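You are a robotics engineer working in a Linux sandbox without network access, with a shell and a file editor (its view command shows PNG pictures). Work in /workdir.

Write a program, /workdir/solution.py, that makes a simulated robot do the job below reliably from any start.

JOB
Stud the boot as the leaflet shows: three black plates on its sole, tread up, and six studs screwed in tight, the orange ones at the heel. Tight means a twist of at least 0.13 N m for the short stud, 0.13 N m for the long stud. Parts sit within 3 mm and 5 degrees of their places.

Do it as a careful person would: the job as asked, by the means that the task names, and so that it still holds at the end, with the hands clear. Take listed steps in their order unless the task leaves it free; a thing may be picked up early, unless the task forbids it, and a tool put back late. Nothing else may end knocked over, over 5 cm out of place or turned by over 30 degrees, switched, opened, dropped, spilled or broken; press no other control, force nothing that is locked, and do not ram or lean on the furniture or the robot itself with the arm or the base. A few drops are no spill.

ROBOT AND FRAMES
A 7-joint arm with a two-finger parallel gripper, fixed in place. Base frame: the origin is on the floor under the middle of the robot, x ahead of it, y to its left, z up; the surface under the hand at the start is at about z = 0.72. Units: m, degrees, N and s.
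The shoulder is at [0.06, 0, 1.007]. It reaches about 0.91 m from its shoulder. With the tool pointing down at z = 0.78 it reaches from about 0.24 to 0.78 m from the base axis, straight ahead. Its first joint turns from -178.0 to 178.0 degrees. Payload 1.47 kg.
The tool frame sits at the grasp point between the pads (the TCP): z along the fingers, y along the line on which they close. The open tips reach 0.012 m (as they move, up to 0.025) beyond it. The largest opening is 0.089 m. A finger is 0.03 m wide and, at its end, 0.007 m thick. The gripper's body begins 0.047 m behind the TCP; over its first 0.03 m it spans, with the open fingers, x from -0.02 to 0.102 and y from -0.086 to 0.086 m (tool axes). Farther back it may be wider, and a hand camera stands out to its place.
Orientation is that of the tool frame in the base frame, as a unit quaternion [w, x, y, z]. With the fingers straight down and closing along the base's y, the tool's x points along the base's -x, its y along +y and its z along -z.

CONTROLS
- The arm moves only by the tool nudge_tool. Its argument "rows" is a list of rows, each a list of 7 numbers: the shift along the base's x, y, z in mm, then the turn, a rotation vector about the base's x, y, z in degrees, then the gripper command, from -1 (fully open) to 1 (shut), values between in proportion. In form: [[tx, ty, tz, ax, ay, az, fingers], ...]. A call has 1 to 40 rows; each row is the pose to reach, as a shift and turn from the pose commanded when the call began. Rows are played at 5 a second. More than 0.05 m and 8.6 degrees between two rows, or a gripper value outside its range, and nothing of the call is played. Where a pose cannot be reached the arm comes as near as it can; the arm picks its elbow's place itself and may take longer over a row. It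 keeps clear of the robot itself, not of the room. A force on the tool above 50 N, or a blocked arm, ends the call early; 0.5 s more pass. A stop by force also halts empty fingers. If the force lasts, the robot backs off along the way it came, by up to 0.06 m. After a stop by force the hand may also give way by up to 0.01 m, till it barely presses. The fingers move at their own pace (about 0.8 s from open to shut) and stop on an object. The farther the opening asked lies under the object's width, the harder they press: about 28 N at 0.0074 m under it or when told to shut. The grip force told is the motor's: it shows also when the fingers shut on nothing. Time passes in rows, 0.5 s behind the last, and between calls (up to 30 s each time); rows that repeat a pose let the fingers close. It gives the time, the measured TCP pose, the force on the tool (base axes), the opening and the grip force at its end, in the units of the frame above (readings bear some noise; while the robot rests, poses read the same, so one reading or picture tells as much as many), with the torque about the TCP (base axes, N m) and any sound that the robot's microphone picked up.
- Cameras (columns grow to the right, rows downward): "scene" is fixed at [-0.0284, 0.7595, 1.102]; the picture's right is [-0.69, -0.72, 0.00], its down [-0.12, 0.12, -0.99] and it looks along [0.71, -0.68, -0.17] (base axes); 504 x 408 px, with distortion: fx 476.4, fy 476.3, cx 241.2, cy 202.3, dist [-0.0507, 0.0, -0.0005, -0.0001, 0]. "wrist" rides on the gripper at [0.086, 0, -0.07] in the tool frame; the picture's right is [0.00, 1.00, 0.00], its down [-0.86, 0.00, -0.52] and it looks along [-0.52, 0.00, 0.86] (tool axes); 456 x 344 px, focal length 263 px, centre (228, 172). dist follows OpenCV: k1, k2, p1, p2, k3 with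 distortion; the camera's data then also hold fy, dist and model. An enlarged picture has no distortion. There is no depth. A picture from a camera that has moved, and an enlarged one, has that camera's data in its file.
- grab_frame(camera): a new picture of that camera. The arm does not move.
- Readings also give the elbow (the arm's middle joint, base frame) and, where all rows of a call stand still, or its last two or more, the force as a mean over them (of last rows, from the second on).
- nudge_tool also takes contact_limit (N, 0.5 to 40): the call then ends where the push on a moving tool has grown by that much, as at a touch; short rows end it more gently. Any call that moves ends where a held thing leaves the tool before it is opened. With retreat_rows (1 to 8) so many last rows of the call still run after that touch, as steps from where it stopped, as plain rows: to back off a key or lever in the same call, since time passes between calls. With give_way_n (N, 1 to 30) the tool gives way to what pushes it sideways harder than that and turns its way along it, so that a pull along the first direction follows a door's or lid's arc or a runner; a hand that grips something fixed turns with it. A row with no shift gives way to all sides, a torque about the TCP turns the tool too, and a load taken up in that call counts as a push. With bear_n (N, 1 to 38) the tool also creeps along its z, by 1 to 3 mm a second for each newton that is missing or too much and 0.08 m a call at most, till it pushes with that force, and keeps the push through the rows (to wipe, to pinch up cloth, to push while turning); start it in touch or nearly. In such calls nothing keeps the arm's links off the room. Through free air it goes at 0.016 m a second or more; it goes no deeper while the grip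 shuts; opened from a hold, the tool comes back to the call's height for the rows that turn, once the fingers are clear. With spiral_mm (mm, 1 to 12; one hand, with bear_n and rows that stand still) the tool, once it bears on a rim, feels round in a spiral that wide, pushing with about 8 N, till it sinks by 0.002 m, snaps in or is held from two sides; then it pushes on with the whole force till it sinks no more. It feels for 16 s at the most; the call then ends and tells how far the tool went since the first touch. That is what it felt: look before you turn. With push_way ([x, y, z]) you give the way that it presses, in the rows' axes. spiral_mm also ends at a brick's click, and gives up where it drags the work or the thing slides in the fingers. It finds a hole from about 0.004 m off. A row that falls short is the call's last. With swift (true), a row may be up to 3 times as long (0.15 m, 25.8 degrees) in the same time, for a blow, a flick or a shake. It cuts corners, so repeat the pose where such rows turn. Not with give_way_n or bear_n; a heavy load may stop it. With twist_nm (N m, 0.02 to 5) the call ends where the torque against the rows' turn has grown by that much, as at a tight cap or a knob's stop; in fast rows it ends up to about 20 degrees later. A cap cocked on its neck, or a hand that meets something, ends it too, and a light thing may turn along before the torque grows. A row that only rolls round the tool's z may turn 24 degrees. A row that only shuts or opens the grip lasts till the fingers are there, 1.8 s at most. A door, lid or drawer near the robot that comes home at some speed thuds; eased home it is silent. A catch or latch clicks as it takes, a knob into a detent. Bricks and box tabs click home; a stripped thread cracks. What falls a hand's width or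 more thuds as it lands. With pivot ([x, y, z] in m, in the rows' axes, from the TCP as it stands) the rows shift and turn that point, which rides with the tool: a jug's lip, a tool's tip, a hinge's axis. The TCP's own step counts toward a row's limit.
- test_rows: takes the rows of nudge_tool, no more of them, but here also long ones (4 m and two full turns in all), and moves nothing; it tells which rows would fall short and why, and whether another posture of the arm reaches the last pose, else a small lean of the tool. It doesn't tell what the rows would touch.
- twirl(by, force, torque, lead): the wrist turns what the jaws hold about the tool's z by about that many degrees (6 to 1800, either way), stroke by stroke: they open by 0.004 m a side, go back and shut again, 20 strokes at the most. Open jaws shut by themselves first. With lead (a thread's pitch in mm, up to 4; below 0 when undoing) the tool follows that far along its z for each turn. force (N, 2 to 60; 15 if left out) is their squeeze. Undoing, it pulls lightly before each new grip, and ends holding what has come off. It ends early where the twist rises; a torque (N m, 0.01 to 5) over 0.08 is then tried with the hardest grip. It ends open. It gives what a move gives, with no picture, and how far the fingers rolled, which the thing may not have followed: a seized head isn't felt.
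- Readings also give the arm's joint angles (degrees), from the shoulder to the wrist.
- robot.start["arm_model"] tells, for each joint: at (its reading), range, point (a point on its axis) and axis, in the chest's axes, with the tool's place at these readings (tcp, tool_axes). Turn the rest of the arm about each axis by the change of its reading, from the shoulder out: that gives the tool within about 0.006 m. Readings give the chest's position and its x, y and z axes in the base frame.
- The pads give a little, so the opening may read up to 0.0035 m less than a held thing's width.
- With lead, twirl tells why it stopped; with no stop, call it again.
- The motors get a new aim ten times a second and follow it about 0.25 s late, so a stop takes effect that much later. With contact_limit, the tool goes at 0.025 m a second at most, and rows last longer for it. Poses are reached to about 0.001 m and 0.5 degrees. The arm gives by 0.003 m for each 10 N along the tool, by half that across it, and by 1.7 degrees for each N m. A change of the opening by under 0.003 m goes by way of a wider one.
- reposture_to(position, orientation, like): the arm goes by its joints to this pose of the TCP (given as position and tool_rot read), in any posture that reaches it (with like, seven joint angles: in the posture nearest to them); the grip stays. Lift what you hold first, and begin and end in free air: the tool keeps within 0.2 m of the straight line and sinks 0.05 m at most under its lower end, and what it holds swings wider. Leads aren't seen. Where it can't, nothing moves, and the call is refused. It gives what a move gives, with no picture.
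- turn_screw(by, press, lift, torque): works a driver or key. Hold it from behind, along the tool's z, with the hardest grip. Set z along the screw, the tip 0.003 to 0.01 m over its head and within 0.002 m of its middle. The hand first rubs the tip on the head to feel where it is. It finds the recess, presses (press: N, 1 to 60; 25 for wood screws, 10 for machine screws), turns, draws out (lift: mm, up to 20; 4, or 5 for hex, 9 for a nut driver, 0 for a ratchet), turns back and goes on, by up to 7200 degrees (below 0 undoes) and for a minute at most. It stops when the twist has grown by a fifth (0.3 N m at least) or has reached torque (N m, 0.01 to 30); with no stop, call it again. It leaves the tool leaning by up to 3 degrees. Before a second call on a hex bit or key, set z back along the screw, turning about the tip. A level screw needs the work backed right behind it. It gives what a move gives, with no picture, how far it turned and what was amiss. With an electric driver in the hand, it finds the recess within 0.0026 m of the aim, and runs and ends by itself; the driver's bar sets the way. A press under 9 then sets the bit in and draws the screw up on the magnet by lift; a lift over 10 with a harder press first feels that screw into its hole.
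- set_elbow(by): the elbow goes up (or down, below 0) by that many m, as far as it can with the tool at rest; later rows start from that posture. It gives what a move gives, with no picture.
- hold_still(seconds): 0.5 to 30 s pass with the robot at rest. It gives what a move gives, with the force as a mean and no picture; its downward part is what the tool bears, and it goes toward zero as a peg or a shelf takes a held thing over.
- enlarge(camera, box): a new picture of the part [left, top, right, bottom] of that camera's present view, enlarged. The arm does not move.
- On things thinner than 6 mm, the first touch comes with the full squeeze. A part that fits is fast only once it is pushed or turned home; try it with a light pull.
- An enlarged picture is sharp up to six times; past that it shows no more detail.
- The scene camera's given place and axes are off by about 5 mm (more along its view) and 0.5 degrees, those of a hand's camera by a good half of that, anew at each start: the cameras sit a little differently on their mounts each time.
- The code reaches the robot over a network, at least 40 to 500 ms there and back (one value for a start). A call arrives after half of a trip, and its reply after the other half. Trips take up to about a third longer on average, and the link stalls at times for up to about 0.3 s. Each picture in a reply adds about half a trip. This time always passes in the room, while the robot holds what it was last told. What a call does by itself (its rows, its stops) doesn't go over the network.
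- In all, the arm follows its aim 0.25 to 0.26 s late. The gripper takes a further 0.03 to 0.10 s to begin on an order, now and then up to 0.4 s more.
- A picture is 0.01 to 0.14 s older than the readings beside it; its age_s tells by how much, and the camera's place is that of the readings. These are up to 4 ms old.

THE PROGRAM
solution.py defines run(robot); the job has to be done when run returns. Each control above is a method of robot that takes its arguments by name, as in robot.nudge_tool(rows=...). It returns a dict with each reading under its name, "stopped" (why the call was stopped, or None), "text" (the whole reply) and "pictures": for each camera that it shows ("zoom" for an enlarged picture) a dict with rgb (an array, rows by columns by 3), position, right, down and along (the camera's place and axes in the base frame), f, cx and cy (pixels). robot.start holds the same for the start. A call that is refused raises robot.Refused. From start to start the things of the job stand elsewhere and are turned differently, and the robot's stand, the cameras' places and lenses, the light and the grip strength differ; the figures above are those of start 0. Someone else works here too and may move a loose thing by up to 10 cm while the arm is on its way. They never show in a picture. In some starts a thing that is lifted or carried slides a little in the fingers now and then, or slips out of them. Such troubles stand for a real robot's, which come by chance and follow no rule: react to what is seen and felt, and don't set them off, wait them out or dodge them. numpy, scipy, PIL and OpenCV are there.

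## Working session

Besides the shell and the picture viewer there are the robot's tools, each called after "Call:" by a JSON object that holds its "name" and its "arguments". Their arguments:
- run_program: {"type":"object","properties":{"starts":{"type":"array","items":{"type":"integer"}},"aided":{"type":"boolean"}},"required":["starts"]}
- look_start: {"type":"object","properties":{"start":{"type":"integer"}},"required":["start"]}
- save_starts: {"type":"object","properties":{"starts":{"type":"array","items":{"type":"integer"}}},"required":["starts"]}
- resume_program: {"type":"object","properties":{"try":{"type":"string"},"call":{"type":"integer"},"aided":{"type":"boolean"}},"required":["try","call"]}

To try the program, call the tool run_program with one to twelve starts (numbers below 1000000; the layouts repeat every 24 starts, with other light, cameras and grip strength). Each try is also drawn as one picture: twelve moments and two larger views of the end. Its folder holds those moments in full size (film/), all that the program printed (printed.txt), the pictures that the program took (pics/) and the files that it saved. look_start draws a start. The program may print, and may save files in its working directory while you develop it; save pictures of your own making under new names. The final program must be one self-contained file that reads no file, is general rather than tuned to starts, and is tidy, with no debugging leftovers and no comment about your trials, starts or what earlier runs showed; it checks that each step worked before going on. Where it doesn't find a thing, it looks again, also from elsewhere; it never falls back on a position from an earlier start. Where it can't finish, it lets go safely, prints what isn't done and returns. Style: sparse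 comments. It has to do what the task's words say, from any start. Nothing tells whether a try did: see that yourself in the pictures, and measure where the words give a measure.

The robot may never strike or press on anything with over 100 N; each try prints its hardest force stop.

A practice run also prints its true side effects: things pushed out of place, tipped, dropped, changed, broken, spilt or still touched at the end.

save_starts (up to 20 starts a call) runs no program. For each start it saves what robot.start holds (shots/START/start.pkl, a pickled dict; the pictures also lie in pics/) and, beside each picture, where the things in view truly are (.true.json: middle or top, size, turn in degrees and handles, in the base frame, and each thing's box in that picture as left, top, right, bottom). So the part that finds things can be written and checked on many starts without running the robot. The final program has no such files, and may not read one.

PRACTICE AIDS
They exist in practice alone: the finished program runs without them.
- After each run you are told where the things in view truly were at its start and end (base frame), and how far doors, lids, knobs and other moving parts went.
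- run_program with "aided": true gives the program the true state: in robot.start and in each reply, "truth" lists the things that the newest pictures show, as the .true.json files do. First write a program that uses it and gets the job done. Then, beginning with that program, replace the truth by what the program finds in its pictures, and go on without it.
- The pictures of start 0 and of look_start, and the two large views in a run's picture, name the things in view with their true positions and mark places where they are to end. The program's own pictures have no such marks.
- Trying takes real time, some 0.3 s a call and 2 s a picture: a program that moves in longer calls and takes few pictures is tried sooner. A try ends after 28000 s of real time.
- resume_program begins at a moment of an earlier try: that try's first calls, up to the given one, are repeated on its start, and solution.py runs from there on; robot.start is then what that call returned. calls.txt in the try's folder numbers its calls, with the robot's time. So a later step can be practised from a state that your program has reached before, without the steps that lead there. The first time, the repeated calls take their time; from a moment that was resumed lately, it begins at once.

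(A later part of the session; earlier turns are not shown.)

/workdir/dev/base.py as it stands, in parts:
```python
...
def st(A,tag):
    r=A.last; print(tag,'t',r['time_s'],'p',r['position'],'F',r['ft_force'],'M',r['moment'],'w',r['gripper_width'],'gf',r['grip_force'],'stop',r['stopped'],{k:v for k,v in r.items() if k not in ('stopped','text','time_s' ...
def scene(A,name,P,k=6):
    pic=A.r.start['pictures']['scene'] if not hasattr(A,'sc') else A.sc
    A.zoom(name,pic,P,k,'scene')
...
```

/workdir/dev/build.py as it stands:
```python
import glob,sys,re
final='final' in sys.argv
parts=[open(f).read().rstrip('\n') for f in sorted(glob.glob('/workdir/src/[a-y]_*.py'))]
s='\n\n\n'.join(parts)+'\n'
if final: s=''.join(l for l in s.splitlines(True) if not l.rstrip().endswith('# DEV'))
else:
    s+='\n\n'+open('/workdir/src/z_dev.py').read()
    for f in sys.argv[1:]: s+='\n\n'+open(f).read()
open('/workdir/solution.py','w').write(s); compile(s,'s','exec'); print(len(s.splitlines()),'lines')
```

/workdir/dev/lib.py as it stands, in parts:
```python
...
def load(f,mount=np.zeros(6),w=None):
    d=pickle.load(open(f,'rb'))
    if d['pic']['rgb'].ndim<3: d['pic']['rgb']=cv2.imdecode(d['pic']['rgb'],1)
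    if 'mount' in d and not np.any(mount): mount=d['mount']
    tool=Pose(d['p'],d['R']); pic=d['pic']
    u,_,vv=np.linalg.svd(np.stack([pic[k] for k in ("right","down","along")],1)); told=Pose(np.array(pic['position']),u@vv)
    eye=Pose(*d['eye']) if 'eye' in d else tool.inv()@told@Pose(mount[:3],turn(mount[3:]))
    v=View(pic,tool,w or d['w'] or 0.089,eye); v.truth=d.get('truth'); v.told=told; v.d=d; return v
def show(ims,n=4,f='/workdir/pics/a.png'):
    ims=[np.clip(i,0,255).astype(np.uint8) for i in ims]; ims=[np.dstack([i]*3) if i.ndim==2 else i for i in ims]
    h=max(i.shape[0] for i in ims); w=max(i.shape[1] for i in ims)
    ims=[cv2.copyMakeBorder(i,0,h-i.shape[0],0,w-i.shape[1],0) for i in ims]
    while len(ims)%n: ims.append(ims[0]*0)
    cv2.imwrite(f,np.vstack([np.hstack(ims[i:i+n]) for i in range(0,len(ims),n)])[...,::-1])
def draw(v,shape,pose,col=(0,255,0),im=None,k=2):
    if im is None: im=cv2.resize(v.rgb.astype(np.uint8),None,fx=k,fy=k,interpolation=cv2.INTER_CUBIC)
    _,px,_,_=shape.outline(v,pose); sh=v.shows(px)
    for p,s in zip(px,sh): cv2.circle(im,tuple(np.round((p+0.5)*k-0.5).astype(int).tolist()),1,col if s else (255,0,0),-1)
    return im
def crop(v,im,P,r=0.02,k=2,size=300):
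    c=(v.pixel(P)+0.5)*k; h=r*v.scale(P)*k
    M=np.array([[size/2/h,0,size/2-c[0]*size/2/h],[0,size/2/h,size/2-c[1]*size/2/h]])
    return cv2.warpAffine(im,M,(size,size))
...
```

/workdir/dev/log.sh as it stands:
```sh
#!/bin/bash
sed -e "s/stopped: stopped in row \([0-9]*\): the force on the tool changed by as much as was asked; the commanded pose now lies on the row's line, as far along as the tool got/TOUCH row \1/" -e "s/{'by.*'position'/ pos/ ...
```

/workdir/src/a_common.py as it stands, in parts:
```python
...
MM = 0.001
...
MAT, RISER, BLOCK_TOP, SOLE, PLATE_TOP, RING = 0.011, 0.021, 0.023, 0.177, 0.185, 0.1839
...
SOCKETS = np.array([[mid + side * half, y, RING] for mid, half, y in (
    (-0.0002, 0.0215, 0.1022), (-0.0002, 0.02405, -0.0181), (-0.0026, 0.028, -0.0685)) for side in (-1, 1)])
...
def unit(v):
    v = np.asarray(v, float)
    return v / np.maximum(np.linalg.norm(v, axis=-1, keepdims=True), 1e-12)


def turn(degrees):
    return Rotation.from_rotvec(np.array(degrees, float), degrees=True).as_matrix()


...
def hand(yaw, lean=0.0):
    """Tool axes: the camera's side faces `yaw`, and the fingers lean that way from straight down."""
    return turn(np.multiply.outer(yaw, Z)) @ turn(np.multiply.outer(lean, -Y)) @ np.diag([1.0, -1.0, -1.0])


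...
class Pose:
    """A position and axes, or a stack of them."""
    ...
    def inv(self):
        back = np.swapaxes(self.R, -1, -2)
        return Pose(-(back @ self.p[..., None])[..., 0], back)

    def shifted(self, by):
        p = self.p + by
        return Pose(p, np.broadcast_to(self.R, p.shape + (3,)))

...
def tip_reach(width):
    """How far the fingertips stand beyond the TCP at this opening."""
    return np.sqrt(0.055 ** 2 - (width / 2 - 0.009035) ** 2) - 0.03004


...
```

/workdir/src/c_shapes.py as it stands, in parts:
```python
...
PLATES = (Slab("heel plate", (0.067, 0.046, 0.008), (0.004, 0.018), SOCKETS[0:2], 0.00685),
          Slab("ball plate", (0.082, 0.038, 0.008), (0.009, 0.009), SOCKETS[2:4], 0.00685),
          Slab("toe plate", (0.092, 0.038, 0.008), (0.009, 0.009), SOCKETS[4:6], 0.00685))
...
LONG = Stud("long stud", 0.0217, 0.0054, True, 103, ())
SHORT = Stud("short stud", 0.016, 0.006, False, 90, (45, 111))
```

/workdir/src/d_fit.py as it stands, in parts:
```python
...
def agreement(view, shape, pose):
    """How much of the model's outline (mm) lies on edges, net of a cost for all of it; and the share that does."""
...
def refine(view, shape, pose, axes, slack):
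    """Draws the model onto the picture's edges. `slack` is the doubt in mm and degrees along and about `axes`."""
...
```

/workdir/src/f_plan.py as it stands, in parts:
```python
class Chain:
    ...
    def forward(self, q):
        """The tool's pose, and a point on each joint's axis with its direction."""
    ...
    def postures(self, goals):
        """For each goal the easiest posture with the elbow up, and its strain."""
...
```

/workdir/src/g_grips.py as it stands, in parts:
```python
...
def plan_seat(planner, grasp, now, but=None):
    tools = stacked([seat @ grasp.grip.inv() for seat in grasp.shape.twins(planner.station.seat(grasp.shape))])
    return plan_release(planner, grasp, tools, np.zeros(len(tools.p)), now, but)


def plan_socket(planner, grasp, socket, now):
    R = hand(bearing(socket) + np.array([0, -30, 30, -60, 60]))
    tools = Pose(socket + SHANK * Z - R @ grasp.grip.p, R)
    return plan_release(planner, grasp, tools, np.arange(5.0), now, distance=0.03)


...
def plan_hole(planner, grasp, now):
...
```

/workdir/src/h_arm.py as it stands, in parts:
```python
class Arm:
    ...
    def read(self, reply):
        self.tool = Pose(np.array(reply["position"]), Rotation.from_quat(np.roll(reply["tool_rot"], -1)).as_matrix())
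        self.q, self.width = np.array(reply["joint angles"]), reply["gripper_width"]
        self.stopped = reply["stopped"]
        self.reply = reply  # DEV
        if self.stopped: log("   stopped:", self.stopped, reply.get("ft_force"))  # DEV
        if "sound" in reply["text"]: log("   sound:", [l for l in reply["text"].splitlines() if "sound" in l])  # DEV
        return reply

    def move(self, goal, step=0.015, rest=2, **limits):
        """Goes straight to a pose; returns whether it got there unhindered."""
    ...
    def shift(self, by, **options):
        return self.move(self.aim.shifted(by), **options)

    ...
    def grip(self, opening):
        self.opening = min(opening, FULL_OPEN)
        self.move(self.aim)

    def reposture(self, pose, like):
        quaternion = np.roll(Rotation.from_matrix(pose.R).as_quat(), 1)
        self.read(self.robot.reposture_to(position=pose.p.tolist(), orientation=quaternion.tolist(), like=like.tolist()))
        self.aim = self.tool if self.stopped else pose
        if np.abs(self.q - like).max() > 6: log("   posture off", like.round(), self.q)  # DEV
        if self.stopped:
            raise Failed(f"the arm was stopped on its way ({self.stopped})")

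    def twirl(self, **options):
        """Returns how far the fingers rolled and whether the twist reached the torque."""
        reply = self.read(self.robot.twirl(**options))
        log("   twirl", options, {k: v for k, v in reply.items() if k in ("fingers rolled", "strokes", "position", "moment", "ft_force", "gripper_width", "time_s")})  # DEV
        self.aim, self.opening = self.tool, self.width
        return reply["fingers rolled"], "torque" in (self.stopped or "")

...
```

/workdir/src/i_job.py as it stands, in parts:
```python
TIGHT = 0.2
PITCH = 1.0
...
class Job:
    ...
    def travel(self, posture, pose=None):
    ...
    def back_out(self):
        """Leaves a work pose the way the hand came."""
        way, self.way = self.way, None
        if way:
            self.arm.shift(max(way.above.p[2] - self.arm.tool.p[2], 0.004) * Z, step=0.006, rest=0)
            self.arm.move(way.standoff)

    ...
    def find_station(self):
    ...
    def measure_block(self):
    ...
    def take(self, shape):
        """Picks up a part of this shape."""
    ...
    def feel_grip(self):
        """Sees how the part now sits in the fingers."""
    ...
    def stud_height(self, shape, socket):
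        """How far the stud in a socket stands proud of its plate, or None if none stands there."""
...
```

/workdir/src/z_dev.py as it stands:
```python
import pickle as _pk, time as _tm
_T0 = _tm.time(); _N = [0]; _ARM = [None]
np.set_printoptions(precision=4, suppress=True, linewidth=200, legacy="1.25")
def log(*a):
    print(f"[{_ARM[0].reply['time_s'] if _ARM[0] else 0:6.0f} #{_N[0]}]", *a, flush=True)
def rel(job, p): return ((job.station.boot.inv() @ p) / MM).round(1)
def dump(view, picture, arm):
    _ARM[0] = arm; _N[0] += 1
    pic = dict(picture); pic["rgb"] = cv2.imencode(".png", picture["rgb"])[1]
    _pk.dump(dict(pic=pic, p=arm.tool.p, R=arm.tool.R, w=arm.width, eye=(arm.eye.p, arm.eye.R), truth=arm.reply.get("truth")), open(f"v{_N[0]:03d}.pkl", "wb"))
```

View /workdir/pics/a.png

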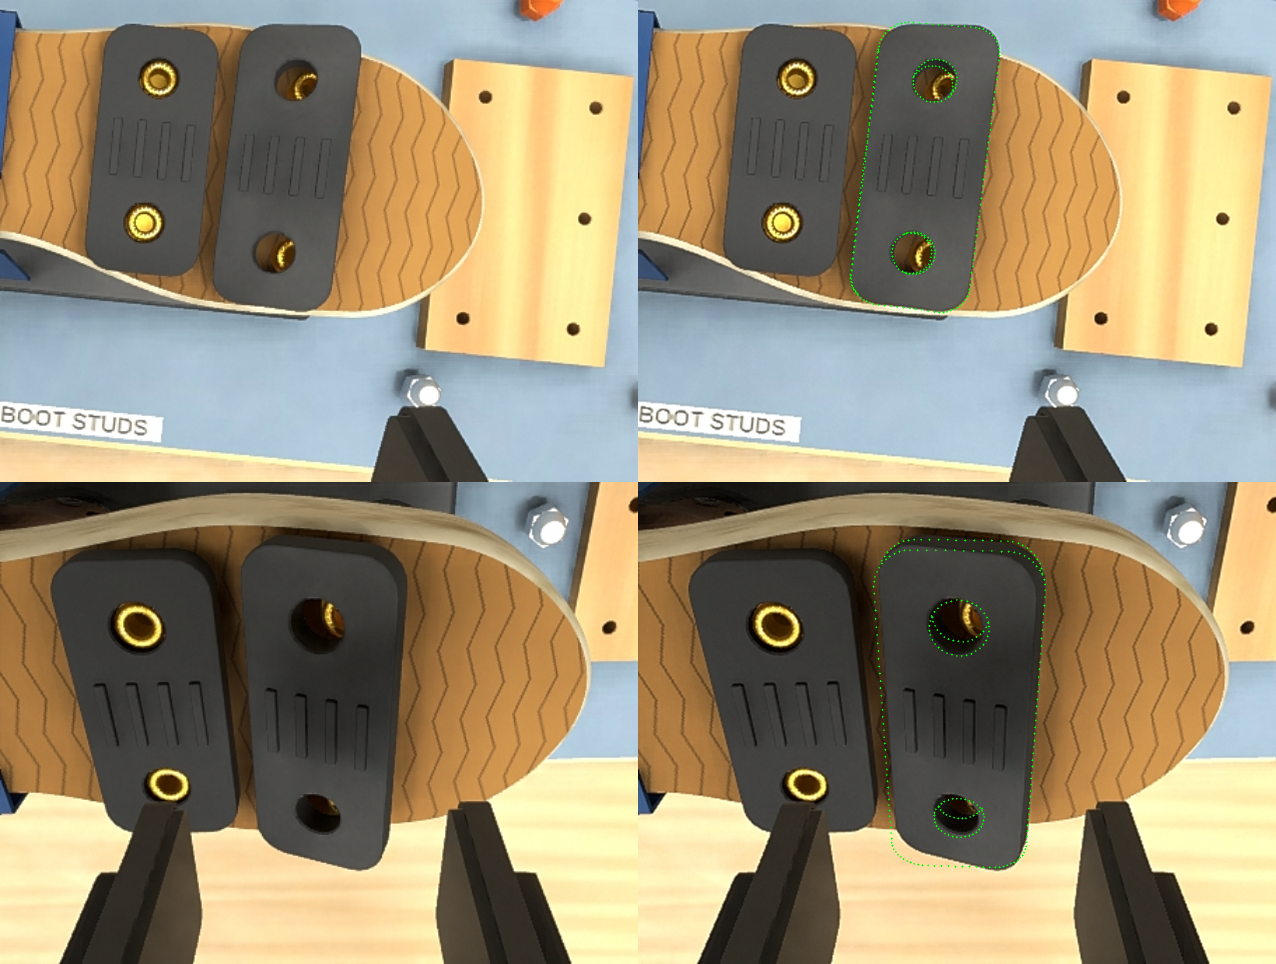

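```bash
cd /workdir && cat > dev/x2.py <<'E'
def short(r): return " | ".join(l for l in r["text"].splitlines() if not any(l.startswith(k) for k in ("time_s","position","tool_rot","joint","elbow","chest","gripper_w","grip_force","moment")))[:400]
def trial(job, way, depth, off, mode):
    arm = job.arm
    arm.move(way.goal.shifted((depth + 0.002) * Z + np.append(off, 0) * MM), step=0.004)
    p0 = ((arm.tool.p - way.goal.p) / MM).round(1)
    arm.shift(-(depth + 0.003) * Z, step=0.0015, rest=1, contact_limit=mode[0])
    log(mode, "from", p0, "->", ((arm.tool.p - way.goal.p) / MM).round(1), arm.reply["ft_force"])
    if arm.tool.p[2] > way.goal.p[2] + 0.4 * depth and len(mode) > 1:
        t = arm.reply["time_s"]
        r = arm.read(arm.robot.nudge_tool(rows=[[0, 0, 0, 0, 0, 0, 1]] * 3, bear_n=mode[1], spiral_mm=mode[2], push_way=[0, 0, -1]))
        arm.aim = arm.tool
        log("     spiral ->", ((arm.tool.p - way.goal.p) / MM).round(1), round(r["time_s"] - t, 1), short(r))
    arm.shift((depth + 0.003) * Z, step=0.003)
    arm.move(way.above.shifted(0.006 * Z))
    job.feel_grip()
def run(robot):
    job = Job(robot); arm = job.arm
    job.find_station(); y = job.station.boot.p[1]
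    if y < -0.05 or y > 0.2:
        rng = np.random.default_rng(1); ch = job.chain
        def go(q):
            a = arm.q.copy(); path = ch.forward(np.linspace(a, q, 30))[0].p
            d = unit(path[-1] - path[0]); stray = np.linalg.norm(np.cross(path - path[0], d), axis=1).max()
            t = arm.reply["time_s"]
            try: arm.reposture(ch.forward(q)[0], q); res = f"ok {arm.reply['time_s'] - t:.1f}s"
            except robot.Refused as e: res = "REFUSED " + str(e)[:30]
            log(a.round(), q.round(), f"stray {stray:.2f} sink {path[[0, -1], 2].min() - path[:, 2].min():.3f} len {np.linalg.norm(path[-1] - path[0]):.2f} far {np.abs(q - a).max():.0f}", res)
        if y > 0.2:
            a = np.array([-29, 14, -2, 121, -159, -41, -114.]); b = np.array([-25, 10, -1, 89.5, -58, 37.5, -129.5])
            job.travel(a); go(b); job.travel(a); go((a + b) / 2); go(b); go(np.array([-21, 55, 0, 58, 43, 116, -145.]))
            job.travel(np.array([0, -10, 0, 90, 0, 70, 0.]))
        n = 0
        while n < 40:
            R = hand(rng.uniform(-180, 180, 1), rng.uniform(0, 75, 1)); p = rng.uniform([0.35, -0.4, 1.1], [0.58, 0.3, 1.15])[None]
            q, s = ch.postures(Pose(p, R))
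            if np.isfinite(s[0]): go(q[0]); n += 1
        return
    if y > 0.05:
        job.take(PLATES[2]); 
        for off, mode in [((0, 0), (10,)), ((0.8, 0), (10,)), ((-1.2, 0), (10,)), ((0, 1), (10,)), ((0, -1), (10,)), ((1, 0), (3, 8, 3)), ((-2, 0), (3, 8, 3)), ((0, 2), (3, 8, 3)), ((1.5, -1.5), (3, 8, 3)), ((1, 1), (3, 5, 2)), ((-2, -2), (3, 5, 4))]:
            way = plan_seat(job.planner, job.held, arm.q)
            if not job.way: job.travel(way.posture, way.standoff); job.feel_grip(); way = plan_seat(job.planner, job.held, arm.q); job.way = way
            trial(job, way, 0.008, off, mode)
        return
    job.measure_block(); job.take(LONG)
    for off, mode in [((0, 0), (7,)), ((0.8, 0), (7,)), ((-1.2, 0), (7,)), ((0, 1), (7,)), ((1, 0), (3, 6, 3)), ((-2, 0), (3, 6, 3)), ((0, 2), (3, 6, 3)), ((1.5, -1.5), (3, 6, 3))]:
        way = plan_hole(job.planner, job.held, arm.q)
        if not job.way: job.travel(way.posture, way.standoff); job.feel_grip(); way = plan_hole(job.planner, job.held, arm.q); job.way = way
        trial(job, way, 0.0058, off, mode)
    socket = job.station.boot @ (SOCKETS[0] + (PLATE_TOP - RING) * Z); job.back_out()
    for off in ((0, 0), (1, 0), (0, 1.2), (-1.6, 0), (0, -2)):
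        way = plan_socket(job.planner, job.held, socket, arm.q)
        if not job.way: job.travel(way.posture, way.standoff); job.feel_grip(); way = plan_socket(job.planner, job.held, socket, arm.q); job.way = way
        arm.move(way.goal.shifted(0.0025 * Z + np.append(off, 0) * MM), step=0.004)
        arm.shift(-0.005 * Z, step=0.001, rest=1, contact_limit=3)
        log("touch", off, ((arm.tool.p - way.goal.p) / MM).round(1), job.held.grip.p.round(4))
        arm.twirl(by=400, lead=PITCH, torque=TIGHT); log(short(arm.reply)); job.stud_height(LONG, socket)
        arm.twirl(by=-900, lead=-PITCH); log(short(arm.reply))
        arm.grip(0); arm.shift(0.012 * Z, step=0.002, contact_limit=5); arm.move(way.above.shifted(0.006 * Z))
        job.held.grip = Pose(np.array([0, 0, tip_reach(0.017) + 0.003]), np.diag([1., -1, -1])); job.feel_grip()
E
python3 dev/build.py dev/x2.py; python3 - <<'E'
import json,glob
for s in range(24):
    t=json.load(open(glob.glob(f'/workdir/shots/{s}/pics/*scene.true.json')[0]))
    t=t if isinstance(t,list) else t.get('things',t)
    print(s,[x.get('middle',x.get('centre')) for x in t if 'boot on' in x.get('name','')],end='; ')
E
```

```text
1533 lines
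0 [[0.655, -0.03, 0.818]]; 1 [[0.605, 0.12, 0.818]]; 2 []; 3 []; 4 []; 5 [[0.605, -0.03, 0.818]]; 6 [[0.605, 0.02, 0.818]]; 7 [[0.605, -0.03, 0.818]]; 8 [[0.605, 0.12, 0.818]]; 9 [[0.605, 0.22, 0.818]]; 10 []; 11 [[0.655, -0.03, 0.818]]; 12 [[0.605, 0.12, 0.818]]; 13 [[0.605, 0.02, 0.818]]; 14 []; 15 [[0.605, -0.03, 0.818]]; 16 []; 17 [[0.605, 0.02, 0.818]]; 18 [[0.605, 0.22, 0.818]]; 19 [[0.605, 0.22, 0.818]]; 20 [[0.605, 0.02, 0.818]]; 21 [[0.605, 0.02, 0.818]]; 22 []; 23 [[0.605, -0.08, 0.818]]; 
```

Call:
{"name": "run_program", "arguments": {"starts": [0,8,18], "aided": true}}

```text
start 0: the program crashed; ended at 494 s after 156 calls; force stops 0; side effects: none; picture: runs/013_start0/film.png
truly, at the start (base frame, m): toe plate middle [0.58, 0.21, 0.746], turned -2.0 degrees; heel plate middle [0.66, 0.216, 0.746], turned 3.0 degrees; ball plate middle [0.74, 0.208, 0.746], turned 0.0 degrees; short stud middle [0.512, -0.214, 0.742], turned 7.0 degrees; short stud middle [0.667, -0.24, 0.748], turned -73.0 degrees; short stud middle [0.672, -0.339, 0.739], turned 170.0 degrees; short stud middle [0.718, -0.338, 0.739], turned 10.0 degrees; long stud middle [0.522, -0.342, 0.745], turned -147.0 degrees; long stud middle [0.717, -0.195, 0.74], turned 178.0 degrees; boot on its last middle [0.655, -0.03, 0.818], turned -90.0 degrees
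truly, at the end (base frame, m): toe plate middle [0.58, 0.21, 0.746], turned -2.0 degrees; heel plate middle [0.66, 0.216, 0.746], turned 3.0 degrees; ball plate middle [0.74, 0.208, 0.746], turned 0.0 degrees; short stud middle [0.512, -0.214, 0.742], turned 7.0 degrees; short stud middle [0.667, -0.24, 0.748], turned -73.0 degrees; short stud middle [0.672, -0.339, 0.739], turned 170.0 degrees; short stud middle [0.718, -0.338, 0.739], turned 10.0 degrees; long stud middle [0.655, 0.074, 0.905], turned 176.0 degrees; boot on its last middle [0.655, -0.029, 0.818], turned -90.0 degrees; boot stud work board middle [0.655, -0.03, 0.731], turned -90.0 degrees; leaflet middle [0.918, 0.285, 0.853], turned -89.0 degrees
732, 0.9375], 'ft_force': [0.1, 0.2, -0.7], 'moment': [-0.01, 0.0, 0.0], 'gripper_width': 0.0259, 'fingers rolled': 400.0, 'strokes': 3}
[   417 #36] ft_force: [0.1, 0.2, -0.7] | mean force: [0.68, 0.38, -0.44] | fingers rolled: 400.0 | strokes: 3
[   417 #37]   stud [-0.   0.1  4.9] [71.55  0.74]
[   454 #37]    stopped: it has come off its thread and is still held [0.2, -0.8, 0.1]
[   454 #37]    twirl {'by': -900, 'lead': -1.0} {'time_s': 453.6, 'position': [0.6333, 0.072, 0.9442], 'ft_force': [0.2, -0.8, 0.1], 'moment': [-0.04, 0.01, 0.0], 'gripper_width': 0.0168, 'fingers rolled': -560.0, 'strokes': 4}
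[   454 #37] ft_force: [0.2, -0.8, 0.1] | fingers rolled: -560.0 | strokes: 4 | stopped: it has come off its thread and is still held
[   459 #38]   in hand [-2.3 -0.1  2.4] [-0.5 -0.5 30.5] [55.5   0.72] 0.0168
[   466 #38] touch (0, -2) [-0.5 -2.  -1.8] [-0.0023 -0.0001  0.0303]
[   486 #38]    twirl {'by': 400, 'lead': 1.0, 'torque': 0.2} {'time_s': 485.7, 'position': [0.6372, 0.0707, 0.9378], 'ft_force': [-0.8, -0.9, 0.0], 'moment': [0.02, -0.02, 0.0], 'gripper_width': 0.0257, 'fingers rolled': 400.0, 'strokes': 3}
[   486 #38] ft_force: [-0.8, -0.9, 0.0] | mean force: [0.35, 0.31, -0.08] | fingers rolled: 400.0 | strokes: 3
[   486 #39]   stud [-0. -0.  5.] [-20.     0.18]
[   489 #39]    stopped: the jaws are shut, and hold nothing [0.2, 0.6, 0.3]
[   489 #39]    twirl {'by': -900, 'lead': -1.0} {'time_s': 488.9, 'position': [0.6371, 0.0707, 0.9385], 'ft_force': [0.2, 0.6, 0.3], 'moment': [0.02, 0.01, -0.02], 'gripper_width': 0.0, 'fingers rolled': 0.0, 'strokes': 0}
[   489 #39] ft_force: [0.2, 0.6, 0.3] | mean force: [-0.09, 0.28, 0.59] | fingers rolled: 0.0 | strokes: 0 | stopped: the jaws are shut, and hold nothing
Traceback (most recent call last):
  File "solution.py", line 1533, in run
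    job.held.grip = Pose(np.array([0, 0, tip_reach(0.017) + 0.003]), np.diag([1., -1, -1])); job.feel_grip()
                                                                                             ~~~~~~~~~~~~~^^
  File "solution.py", line 1279, in feel_grip
    self.check_hold()
    ~~~~~~~~~~~~~~~^^
  File "solution.py", line 1235, in check_hold
    raise Failed(f"the {shape.name} slipped out")
<run_path>.Failed: the long stud slipped out

start 8: the program ran to its end; ended at 226 s after 119 calls; force stops 0; side effects: cleat toe is still touched; picture: runs/013_start8/film.png
truly, at the start (base frame, m): toe plate middle [0.53, 0.36, 0.746], turned -2.0 degrees; heel plate middle [0.61, 0.365, 0.746], turned 3.0 degrees; ball plate middle [0.69, 0.358, 0.746], turned 0.0 degrees; short stud middle [0.512, -0.071, 0.742], turned -45.0 degrees; short stud middle [0.608, -0.049, 0.742], turned -37.0 degrees; short stud middle [0.602, -0.229, 0.729], turned 44.0 degrees; short stud middle [0.655, -0.253, 0.729], turned 65.0 degrees; long stud middle [0.518, -0.206, 0.745], turned -1.0 degrees; long stud middle [0.735, -0.115, 0.745], turned -82.0 degrees; boot on its last middle [0.605, 0.12, 0.818], turned -90.0 degrees
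truly, at the end (base frame, m): toe plate middle [0.603, 0.05, 0.919], turned 90.0 degrees; heel plate middle [0.61, 0.365, 0.746], turned 3.0 degrees; ball plate middle [0.69, 0.358, 0.746], turned 0.0 degrees; short stud middle [0.512, -0.071, 0.742], turned -45.0 degrees; short stud middle [0.608, -0.049, 0.742], turned -37.0 degrees; short stud middle [0.602, -0.23, 0.729], turned 44.0 degrees; short stud middle [0.655, -0.253, 0.729], turned 65.0 degrees; long stud middle [0.518, -0.206, 0.745], turned -1.0 degrees; long stud middle [0.735, -0.115, 0.745], turned -82.0 degrees; boot on its last middle [0.605, 0.12, 0.818], turned -90.0 degrees; boot stud work board middle [0.605, 0.12, 0.731], turned -90.0 degrees
ine, as far along as the tool got [-0.2, -0.4, 0.8]
[   156 #24] (3, 8, 3) from [-0.3  2.5 15. ] -> [-0.3  2.6  7.8] [-0.2, -0.4, 0.8]
[   173 #24]      spiral -> [2.4 3.3 7.6] 17.2 ft_force: [-3.8, -2.0, 8.6] | mean force: [-0.79, -0.9, 7.51] | the tool went since the first touch: [0.0026, 0.0007, -0.0001]
[   176 #25]   in hand [-0.   0.  -0.1] [ 0.   0.1 -0.1] [173.54   0.84] 0.0379
[   180 #25]    stopped: stopped in row 5: the force on the tool changed by as much as was asked; the commanded pose now lies on the row's line, as far along as the tool got [-0.2, -0.1, 0.9]
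[   180 #25] (3, 8, 3) from [ 0.8 -1.5  9.9] -> [ 2.2 -2.3  7.8] [-0.2, -0.1, 0.9]
[   189 #25]    stopped: stopped in row 3: it sank and bears again, or is held from two sides; the commanded pose is now the measured one [0.7, 0.0, 1.3]
[   189 #25]      spiral -> [-0.7  0.1 -0.5] 8.8 ft_force: [0.7, 0.0, 1.3] | mean force: [-0.26, -1.08, 6.85] | the tool went since the first touch: [-0.003, 0.0021, -0.0083] | stopped in row 3: it sank and bears again, or is held from two sides; the commanded pose is now the measured one
[   192 #26]   in hand [ 0.  -0.  -0.1] [-0.  -0.3 -0.1] [171.41   0.83] 0.0379
[   196 #26]    stopped: stopped in row 4: the force on the tool changed by as much as was asked; the commanded pose now lies on the row's line, as far along as the tool got [0.1, -0.6, 0.5]
[   196 #26] (3, 5, 2) from [0.7 1.  9.7] -> [0.3 0.7 7.3] [0.1, -0.6, 0.5]
[   199 #26]    stopped: stopped in row 3: it sank and bears again, or is held from two sides; the commanded pose is now the measured one [-0.3, 0.8, -0.2]
[   199 #26]      spiral -> [-0.1 -0.3 -0.3] 3.3 ft_force: [-0.3, 0.8, -0.2] | mean force: [-1.48, 0.29, 2.99] | the tool went since the first touch: [-0.0009, -0.0007, -0.0075] | stopped in row 3: it sank and bears again, or is held from two sides; the commanded pose is now the measured one
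[   202 #27]   in hand [ 0.  0. -0.] [-0.  0. -0.] [169.26   0.83] 0.0379
[   207 #27]    stopped: stopped in row 5: the force on the tool changed by as much as was asked; the commanded pose now lies on the row's line, as far along as the tool got [-0.2, -1.0, -0.2]
[   207 #27] (3, 5, 4) from [-2.1 -2.5 10.3] -> [-2.  -2.4  7.5] [-0.2, -1.0, -0.2]
[   222 #27]      spiral -> [5.3 1.7 7.6] 15.8 ft_force: [-1.5, 3.0, 4.6] | mean force: [-0.19, 0.4, 4.54] | the tool went since the first touch: [0.0073, 0.0041, 0.0001]
[   225 #28]   in hand [ 0. -0. -0.] [-0. -0. -0.] [173.25   0.84] 0.0379

start 18: the program ran to its end; ended at 204 s after 81 calls; force stops 0; side effects: none; picture: runs/013_start18/film.png
truly, at the start (base frame, m): toe plate middle [0.53, 0.46, 0.746], turned -2.0 degrees; heel plate middle [0.61, 0.465, 0.746], turned 3.0 degrees; ball plate middle [0.69, 0.458, 0.746], turned 0.0 degrees; short stud middle [0.506, 0.002, 0.742], turned 72.0 degrees; short stud middle [0.616, 0.047, 0.739], turned 99.0 degrees; short stud middle [0.604, -0.146, 0.731], turned -78.0 degrees; short stud middle [0.731, -0.104, 0.742], turned -74.0 degrees; long stud middle [0.551, -0.161, 0.734], turned 168.0 degrees; long stud middle [0.682, 0.039, 0.745], turned 156.0 degrees; boot on its last middle [0.605, 0.22, 0.818], turned -90.0 degrees; boot stud work board middle [0.605, 0.22, 0.731], turned -90.0 degrees
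truly, at the end (base frame, m): toe plate middle [0.53, 0.46, 0.746], turned -2.0 degrees; heel plate middle [0.61, 0.465, 0.746], turned 3.0 degrees; ball plate middle [0.69, 0.458, 0.746], turned 0.0 degrees; short stud middle [0.506, 0.002, 0.742], turned 72.0 degrees; short stud middle [0.616, 0.047, 0.739], turned 99.0 degrees; short stud middle [0.604, -0.146, 0.731], turned -78.0 degrees; short stud middle [0.731, -0.104, 0.742], turned -74.0 degrees; long stud middle [0.551, -0.161, 0.734], turned 168.0 degrees; boot on its last middle [0.605, 0.22, 0.818], turned -90.0 degrees; boot stud work board middle [0.605, 0.22, 0.731], turned -90.0 degrees
ok 5.1s
[   155 #10]    posture off [-26.  12.   0.  81. -30. 109. 122.] [-19.6  11.6  -7.   80.8 -29.3 108.4 121.3]
[   155 #10] [ -12.    8.    1.   90.   43.   93. -106.] [-26.  12.   0.  81. -30. 109. 122.] stray 0.05 sink 0.050 len 0.42 far 228 ok 5.3s
[   160 #10] [-20.  12.  -7.  81. -29. 108. 121.] [ -14.    6.    0.   88.   20.   96. -117.] stray 0.03 sink 0.017 len 0.30 far 238 ok 5.6s
[   163 #10] [ -19.    6.    5.   88.   19.   96. -116.] [  18.    8.    0.   85.   16.  113. -146.] stray 0.02 sink 0.002 len 0.25 far 37 ok 2.3s
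[   165 #10]    posture off [ -39.    2.    0.   85.   12.  100. -122.] [ -27.9    2.5  -11.4   84.8   12.6  100.5 -122. ]
[   165 #10] [  16.    8.    2.   85.   16.  113. -146.] [ -39.    2.    0.   85.   12.  100. -122.] stray 0.06 sink 0.000 len 0.43 far 55 ok 2.7s
[   172 #10] [ -28.    2.  -11.   85.   13.  100. -122.] [ 40. -23.   0. 138. -79.  73. 111.] stray 0.04 sink 0.031 len 0.33 far 233 ok 6.2s
[   174 #10]    posture off [-19.   2.   0.  93. -24.  67.  56.] [-10.4   2.3  -8.9  93.1 -23.8  66.3  55.7]
[   174 #10] [ 37. -23.   2. 138. -78.  73. 111.] [-19.   2.   0.  93. -24.  67.  56.] stray 0.02 sink 0.001 len 0.35 far 56 ok 2.2s
[   178 #10]    posture off [ -30.    7.    0.   85.   23.  102. -121.] [ -23.3    7.2   -6.9   84.8   23.7  102.7 -121.3]
[   178 #10] [-10.   2.  -9.  93. -24.  66.  56.] [ -30.    7.    0.   85.   23.  102. -121.] stray 0.03 sink 0.016 len 0.15 far 176 ok 4.3s
[   182 #10]    posture off [35.  2.  0. 90. -1. 86. 34.] [17.1  2.5 18.6 90.2 -1.6 86.3 34.4]
[   182 #10] [ -23.    7.   -7.   85.   24.  103. -121.] [35.  2.  0. 90. -1. 86. 34.] stray 0.05 sink 0.005 len 0.41 far 155 ok 4.0s
[   185 #10] [17.  2. 19. 90. -2. 86. 34.] [ 19. -25.   0. 127.  33.  70. -80.] stray 0.01 sink 0.000 len 0.08 far 115 ok 3.1s
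[   190 #10] [ 20. -25.  -1. 127.  33.  69. -80.] [ 61.   9.   0. 102. -57. 120. 126.] stray 0.10 sink 0.072 len 0.05 far 206 ok 5.0s
[   196 #10] [ 60.   9.   1. 102. -57. 120. 126.] [  -6.   -7.    0.  111.   42.   98. -118.] stray 0.10 sink 0.074 len 0.07 far 244 ok 5.6s
[   198 #10] [  -0.   -7.   -5.  112.   41.   98. -118.] [-42. -14.   0. 118.  13.  51. -29.] stray 0.06 sink 0.024 len 0.44 far 90 ok 2.7s
[   201 #10] [-38. -14.  -3. 118.  12.  51. -28.] [ -2. -21.   0. 119.  14.  56. -29.] stray 0.03 sink 0.000 len 0.34 far 36 ok 2.4s
[   204 #10] [ -2. -21.  -0. 119.  14.  56. -29.] [ -3. -27.   0. 130.  46.  79. -96.] stray 0.02 sink 0.005 len 0.17 far 67 ok 3.0s
```

```bash
cd /workdir; dev/log.sh runs/013_start8 | grep -e from -e spiral -e 'in hand' | cut -c1-110; dev/log.sh runs/013_start0 | grep -e from -e spiral -e 'in hand' -e touch -e 'stud \[' -e 'twirl' | cut -c1-130; dev/log.sh runs/013_start18 | grep stray | head -8; dev/log.sh runs/013_start18 | grep -c REFUSED;  dev/log.sh runs/013_start18 | grep -e REFUSED -e 'sink 0.[1-9]' -e 'sink 0.0[6-9]'
```

```text
[ 66 #16] in hand [-0.4 -0.1 0. ] [-0.2 -0.7 -0.1] [195.2 0.91] 0.0379
[ 73 #17] in hand [-0. -0. -0.] [-0.2 0.1 0. ] [191.67 0.9 ] 0.0379
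[ 79 #17] (10,) from [-0.8 -0.3 10.1] -> [ 0. 0.1 -0. ] [-2.2, -0.9, 3.3]
[ 82 #18] in hand [ 0.1 -0. -0. ] [-0.1 -0. 0. ] [169.77 0.83] 0.0379
[ 86 #18] (10,) from [ 0.5 0.1 10. ] -> [0.3 0.1 6.3] [-0.1, -0.1, -0.2]
[ 90 #19] in hand [ 0. 0. -0.] [-0.1 0. -0. ] [171.34 0.83] 0.0379
[ 94 #19] (10,) from [-0.8 0.1 10.6] -> [-0.2 0.2 0.3] [-0.2, 0.4, -0.5]
[ 97 #20] in hand [-0. 0. -0.] [-0.1 0. 0. ] [173.84 0.84] 0.0379
[ 102 #20] (10,) from [-0.2 1. 10.3] -> [0. 0.3 7.1] [-0.8, -0.9, 0.6]
[ 105 #21] in hand [ 0.1 0. -0. ] [-0. -0. -0.] [174.08 0.84] 0.0379
[ 110 #21] (10,) from [-0.2 -0.7 9.9] -> [ 0.3 -0. -0.1] [-0.3, 0.2, 3.0]
[ 113 #22] in hand [-0. -0. -0.] [-0. 0.1 -0. ] [175.14 0.84] 0.0379
[ 118 #22] (3, 8, 3) from [2. 0.4 9.8] -> [2.1 0.4 7.9] [0.3, -0.3, -0.9]
[ 123 #22] stopped: stopped in row 3: it sank and bears again, or is held from two sides; the commanded pose i
[ 123 #22] spiral -> [-0.5 0.5 -0.1] 5.2 ft_force: [0.0, -0.8, 0.9] | mean force: [-0.74, -0.87, 6.21] | the t
[ 126 #23] in hand [-0. -0. -0.] [-0. -0.1 -0. ] [174.4 0.84] 0.0379
[ 130 #23] (3, 8, 3) from [-1.2 0.1 9.6] -> [-0.8 0.3 4.7] [1.2, -0.5, 0.8]
[ 148 #23] spiral -> [ 0.6 -0.3 -0.7] 17.8 ft_force: [-2.7, -0.4, 9.8] | mean force: [0.41, 0.36, 6.82] | the 
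[ 151 #24] in hand [-0.5 -0. -0.1] [ 0. -0.2 0.3] [170.64 0.83] 0.0379
[ 156 #24] (3, 8, 3) from [-0.3 2.5 15. ] -> [-0.3 2.6 7.8] [-0.2, -0.4, 0.8]
[ 173 #24] spiral -> [2.4 3.3 7.6] 17.2 ft_force: [-3.8, -2.0, 8.6] | mean force: [-0.79, -0.9, 7.51] | the to
[ 176 #25] in hand [-0. 0. -0.1] [ 0. 0.1 -0.1] [173.54 0.84] 0.0379
[ 180 #25] (3, 8, 3) from [ 0.8 -1.5 9.9] -> [ 2.2 -2.3 7.8] [-0.2, -0.1, 0.9]
[ 189 #25] stopped: stopped in row 3: it sank and bears again, or is held from two sides; the commanded pose i
[ 189 #25] spiral -> [-0.7 0.1 -0.5] 8.8 ft_force: [0.7, 0.0, 1.3] | mean force: [-0.26, -1.08, 6.85] | the to
[ 192 #26] in hand [ 0. -0. -0.1] [-0. -0.3 -0.1] [171.41 0.83] 0.0379
[ 196 #26] (3, 5, 2) from [0.7 1. 9.7] -> [0.3 0.7 7.3] [0.1, -0.6, 0.5]
[ 199 #26] stopped: stopped in row 3: it sank and bears again, or is held from two sides; the commanded pose i
[ 199 #26] spiral -> [-0.1 -0.3 -0.3] 3.3 ft_force: [-0.3, 0.8, -0.2] | mean force: [-1.48, 0.29, 2.99] | the 
[ 202 #27] in hand [ 0. 0. -0.] [-0. 0. -0.] [169.26 0.83] 0.0379
[ 207 #27] (3, 5, 4) from [-2.1 -2.5 10.3] -> [-2. -2.4 7.5] [-0.2, -1.0, -0.2]
[ 222 #27] spiral -> [5.3 1.7 7.6] 15.8 ft_force: [-1.5, 3.0, 4.6] | mean force: [-0.19, 0.4, 4.54] | the tool
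[ 225 #28] in hand [ 0. -0. -0.] [-0. -0. -0.] [173.25 0.84] 0.0379
[ 89 #20] in hand [-0.6 -0.2 0. ] [-0.1 -0.3 -0.7] [50.41 0.71] 0.0168
[ 93 #21] in hand [-1.3 -0. 1.4] [-0.2 -0.9 0. ] [57.23 0.75] 0.0168
[ 101 #21] (7,) from [-0.1 0.2 8.5] -> [-0.8 -0. 3.4] [-0.1, 1.5, -0.7]
[ 104 #22] in hand [ 0. -0. 0.] [-0. 0.1 1.5] [58.94 0.77] 0.0168
[ 110 #22] (7,) from [ 1.1 -0.6 7.8] -> [ 1.3 -0.4 4.5] [-0.7, 0.3, 0.9]
[ 113 #23] in hand [ 0. -0. 0.] [0. 0.1 0.2] [59.02 0.77] 0.0168
[ 119 #23] (7,) from [-1. -0.7 7.6] -> [-0.9 -0.4 3.9] [-0.1, 0.6, 0.1]
[ 122 #24] in hand [ 0. -0. 0.] [ 0. 0.1 -0. ] [58.21 0.76] 0.0168
[ 129 #24] (7,) from [-0.1 1.1 8.6] -> [1. 0.8 4.5] [-0.4, 0.5, 1.1]
[ 132 #25] in hand [ 0. -0. 0.] [-0. 0. 0.1] [58.56 0.77] 0.0168
[ 138 #25] (3, 6, 3) from [1.7 0.4 8.6] -> [1.8 0.1 4.7] [-0.1, -0.5, -0.3]
[ 143 #25] stopped: stopped in row 3: it sank and bears again, or is held from two sides; the commanded pose is now the measured o
[ 143 #25] spiral -> [-1.9 0.2 -1.8] 5.1 ft_force: [0.0, 0.1, 0.0] | mean force: [-0.57, 0.47, 4.93] | the tool went since the fir
[ 146 #26] in hand [-0. 0. 0.] [ 0. -0. -0.] [58.69 0.77] 0.0168
[ 152 #26] (3, 6, 3) from [-1.7 0.4 8.2] -> [-2.1 -0.7 -1.2] [-1.0, 0.7, -0.1]
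[ 155 #27] in hand [-0. 0. 0.] [-0. -0. -0.2] [58.83 0.77] 0.0168
[ 161 #27] (3, 6, 3) from [0.4 1.8 7.9] -> [-0. 2. 4.4] [-0.9, -0.5, -0.2]
[ 166 #27] stopped: stopped in row 3: it sank and bears again, or is held from two sides; the commanded pose is now the measured o
[ 166 #27] spiral -> [-2.8 -0. -2. ] 4.8 ft_force: [1.0, -0.8, 1.5] | mean force: [-0.6, 0.1, 5.05] | the tool went since the firs
[ 169 #28] in hand [-0. 0. 0.] [ 0. -0.1 0. ] [58.93 0.77] 0.0168
[ 175 #28] (3, 6, 3) from [ 1.7 -1.7 7.3] -> [ 2.4 -1.4 4.4] [-0.5, 0.3, -0.5]
[ 183 #28] stopped: stopped in row 3: it sank and bears again, or is held from two sides; the commanded pose is now the measured o
[ 183 #28] spiral -> [-1.4 0.9 -2.1] 8.4 ft_force: [0.6, -0.3, 0.7] | mean force: [-0.58, -0.17, 5.4] | the tool went since the fi
[ 187 #29] in hand [-0. 0. 0.] [-0. -0.2 -0. ] [58.43 0.76] 0.0168
[ 196 #30] in hand [ 0.8 0. -0. ] [0. 0. 0.] [53.5 0.72] 0.0168
[ 203 #30] touch (0, 0) [-0.3 -0. -0.9] [-0.001 -0.0002 0.0296]
[ 230 #30] twirl pos: [0.6336, 0.0726, 0.9382], rolled: 400.0, 'strokes': 4}
[ 230 #31] stud [0.1 0.1 4.3] [72.64 0.75]
[ 253 #31] twirl pos: [0.6335, 0.073, 0.9439], rolled: -410.0, 'strokes': 3}
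[ 259 #32] in hand [-1.9 -0.2 2.9] [-0.1 0.3 30.6] [53.74 0.72] 0.0167
[ 265 #32] touch (1, 0) [-1.1 0.1 -2.4] [-0.0019 -0.0002 0.0308]
[ 284 #32] twirl pos: [0.6352, 0.0727, 0.9381], rolled: 400.0, 'strokes': 3}
[ 284 #33] stud [-0. 0.1 3.8] [73.66 0.75]
[ 320 #33] twirl pos: [0.6348, 0.0728, 0.9441], rolled: -560.0, 'strokes': 4}
[ 326 #34] in hand [ 0.4 -0.1 -0. ] [-0. -0.2 28.4] [44.27 0.67] 0.0169
[ 332 #34] touch (0, 1.2) [0.9 0.6 0.2] [ 0.0004 -0.0001 0.028 ]
[ 351 #34] twirl pos: [0.6337, 0.0729, 0.9374], rolled: 400.0, 'strokes': 3}
[ 351 #35] stud [-0. 0.2 3.8] [59.93 0.64]
[ 387 #35] twirl pos: [0.6337, 0.0723, 0.9443], rolled: -560.0, 'strokes': 4}
[ 393 #36] in hand [ 0.1 -0.1 -0. ] [-0.1 -0.5 30.4] [44.61 0.67] 0.0167
[ 398 #36] touch (-1.6, 0) [-0.8 -0.2 0.1] [ 0.0001 -0.0001 0.028 ]
[ 417 #36] twirl pos: [0.6336, 0.0732, 0.9375], rolled: 400.0, 'strokes': 3}
[ 417 #37] stud [-0. 0.1 4.9] [71.55 0.74]
[ 454 #37] twirl pos: [0.6333, 0.072, 0.9442], rolled: -560.0, 'strokes': 4}
[ 459 #38] in hand [-2.3 -0.1 2.4] [-0.5 -0.5 30.5] [55.5 0.72] 0.0168
[ 466 #38] touch (0, -2) [-0.5 -2. -1.8] [-0.0023 -0.0001 0.0303]
[ 486 #38] twirl pos: [0.6372, 0.0707, 0.9378], rolled: 400.0, 'strokes': 3}
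[ 486 #39] stud [-0. -0. 5.] [-20. 0.18]
[ 489 #39] twirl pos: [0.6371, 0.0707, 0.9385], rolled: 0.0, 'strokes': 0}
[ 46 #10] [ -27. 14. -4. 121. -158. -41. -115.] [ -25. 10. -1. 90. -58. 38. -130.] stray 0.13 sink 0.000 len 0.50 far 100 ok 2.8s
[ 52 #10] [ -29. 14. -2. 121. -159. -41. -114.] [ -27. 12. -2. 105. -108. -2. -122.] stray 0.05 sink 0.000 len 0.35 far 50 ok 1.9s
[ 54 #10] [ -25. 12. -4. 106. -107. -2. -123.] [ -25. 10. -1. 90. -58. 38. -130.] stray 0.03 sink 0.000 len 0.21 far 49 ok 1.8s
[ 57 #10] [ -23. 10. -3. 89. -58. 38. -130.] [ -21. 55. 0. 58. 43. 116. -145.] stray 0.13 sink 0.020 len 0.47 far 101 ok 2.9s
[ 65 #10] [ -2. -10. 1. 90. 0. 70. -1.] [ 77. -10. 0. 138. 95. -65. -56.] stray 0.23 sink 0.000 len 0.36 far 135 ok 3.6s
[ 68 #10] [ 72. -10. 4. 139. 95. -64. -56.] [ 36. -24. 0. 143. 105. -55. -72.] stray 0.03 sink 0.000 len 0.29 far 36 ok 2.4s
[ 71 #10] [ 35. -24. 1. 144. 105. -55. -72.] [ -0. -21. 0. 122. 41. 83. -98.] stray 0.15 sink 0.000 len 0.17 far 137 ok 3.6s
[ 74 #10] [ -1. -21. 1. 122. 41. 83. -98.] [-36. -11. 0. 107. 3. 74. -19.] stray 0.04 sink 0.011 len 0.41 far 79 ok 2.5s
0
[ 190 #10] [ 20. -25. -1. 127. 33. 69. -80.] [ 61. 9. 0. 102. -57. 120. 126.] stray 0.10 sink 0.072 len 0.05 far 206 ok 5.0s
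[ 196 #10] [ 60. 9. 1. 102. -57. 120. 126.] [ -6. -7. 0. 111. 42. 98. -118.] stray 0.10 sink 0.074 len 0.07 far 244 ok 5.6s
```

```bash
cd /workdir && cat > dev/t9.py <<'E'
exec(open('dev/lib.py').read())
cases=[('012_start0',n,s) for n,s in ((41,LONG),(42,LONG),(56,LONG),(57,LONG),(63,SHORT),(64,SHORT),(68,SHORT),(69,SHORT),(80,SHORT),(95,SHORT),(121,SHORT),(122,SHORT))]+[('012_start18',n,LONG) for n in (60,64,65,69)]+[('013_start0',n,LONG) for n in (20,21,30)]
ims=[]
for run,n,sh in cases:
    v=load(f'runs/{run}/v{n:03d}.pkl')
    out=[]
    for d in range(-4,7):
        best=None
        for roll in (0,30):
          for dz in (0,2):
            p=v.tool@Pose(np.array([0,0,tip_reach(.017)+.003+dz*MM]),np.diag([1.,-1,-1])@turn(roll*Z))
            ray=unit(p@sh.middle-v.camera.p); ax=np.stack([np.cross(v.tool.R[:,1],ray),v.tool.R[:,1],ray],1)
            p=refine(v,sh,p.shifted(ray*d*MM),ax,[2,0.3,0.02,0.5,1,3])
            a=agreement(v,sh,p)
            if best is None or a[0]>best[0]: best=a[0],p
        out.append(best)
    k=int(np.argmax([o[0] for o in out])); g=v.tool.inv()@out[4][1]
    print(run,n,sh.name,np.round([o[0] for o in out]).astype(int),'best',k-4,((g.p-[0,0,tip_reach(.017)+.003])*1e3).round(1))
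    if n in (42,57,64,69) and run=='012_start0':
        ims.append(crop(v,draw(v,sh,out[4][1],k=3),out[4][1]@sh.middle,0.017,3,420)); 
        ims.append(crop(v,cv2.resize(v.rgb,None,fx=3,fy=3,interpolation=cv2.INTER_CUBIC),out[4][1]@sh.middle,0.017,3,420))
show(ims,4)
E
python3 dev/t9.py
```

```text
012_start0 41 long stud [36 41 43 47 53 55 56 56 55 52 44] best 3 [-0.7  0.1  1.4]
012_start0 42 long stud [42 44 47 52 55 56 55 54 54 50 39] best 1 [-0.7  0.1  1.4]
012_start0 56 long stud [41 48 52 58 61 65 64 67 64 59 52] best 3 [-0.8 -0.1  1.3]
012_start0 57 long stud [50 53 55 60 66 64 66 64 64 63 55] best 0 [-0.7 -0.   1.4]
012_start0 63 short stud [39 53 56 55 59 59 59 60 62 55 46] best 4 [-0.7 -0.1  1.3]
012_start0 64 short stud [29 31 34 41 57 60 61 62 64 63 57] best 4 [ 0.2 -0.1  2.2]
012_start0 68 short stud [27 35 48 56 57 61 64 63 57 52 52] best 2 [-0.2  0.  -0.2]
012_start0 69 short stud [24 31 42 53 55 58 60 59 54 49 46] best 2 [-1.2 -0.   1. ]
012_start0 80 short stud [36 50 50 51 54 55 55 58 56 46 43] best 3 [-1.  -0.1  1.1]
012_start0 95 short stud [24 27 45 49 51 53 56 56 59 58 49] best 4 [-1.1 -0.   1.1]
012_start0 121 short stud [28 49 56 56 58 60 59 60 60 56 52] best 3 [-1.  -0.   1.1]
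012_start0 122 short stud [34 35 40 43 52 55 56 56 55 57 53] best 5 [-0.5 -0.   1.6]
012_start18 60 long stud [43 45 48 50 58 62 61 60 58 57 54] best 1 [-0.8 -0.1  1.2]
012_start18 64 long stud [42 45 49 55 62 63 64 62 58 57 53] best 2 [-1.  -0.1  1.1]
012_start18 65 long stud [39 41 45 56 58 57 59 57 53 54 52] best 2 [-0.9  0.   1.1]
012_start18 69 long stud [37 40 43 46 51 56 56 56 56 55 54] best 3 [-0.9 -0.1  1.2]
013_start0 20 long stud [34 42 44 51 57 59 57 58 58 56 50] best 1 [-1.  -0.2  1.1]
013_start0 21 long stud [31 35 39 42 50 55 54 55 53 52 49] best 3 [-1.   0.   1.1]
013_start0 30 long stud [30 35 42 47 50 55 57 57 57 57 53] best 5 [-0.6 -0.1  1.5]
```

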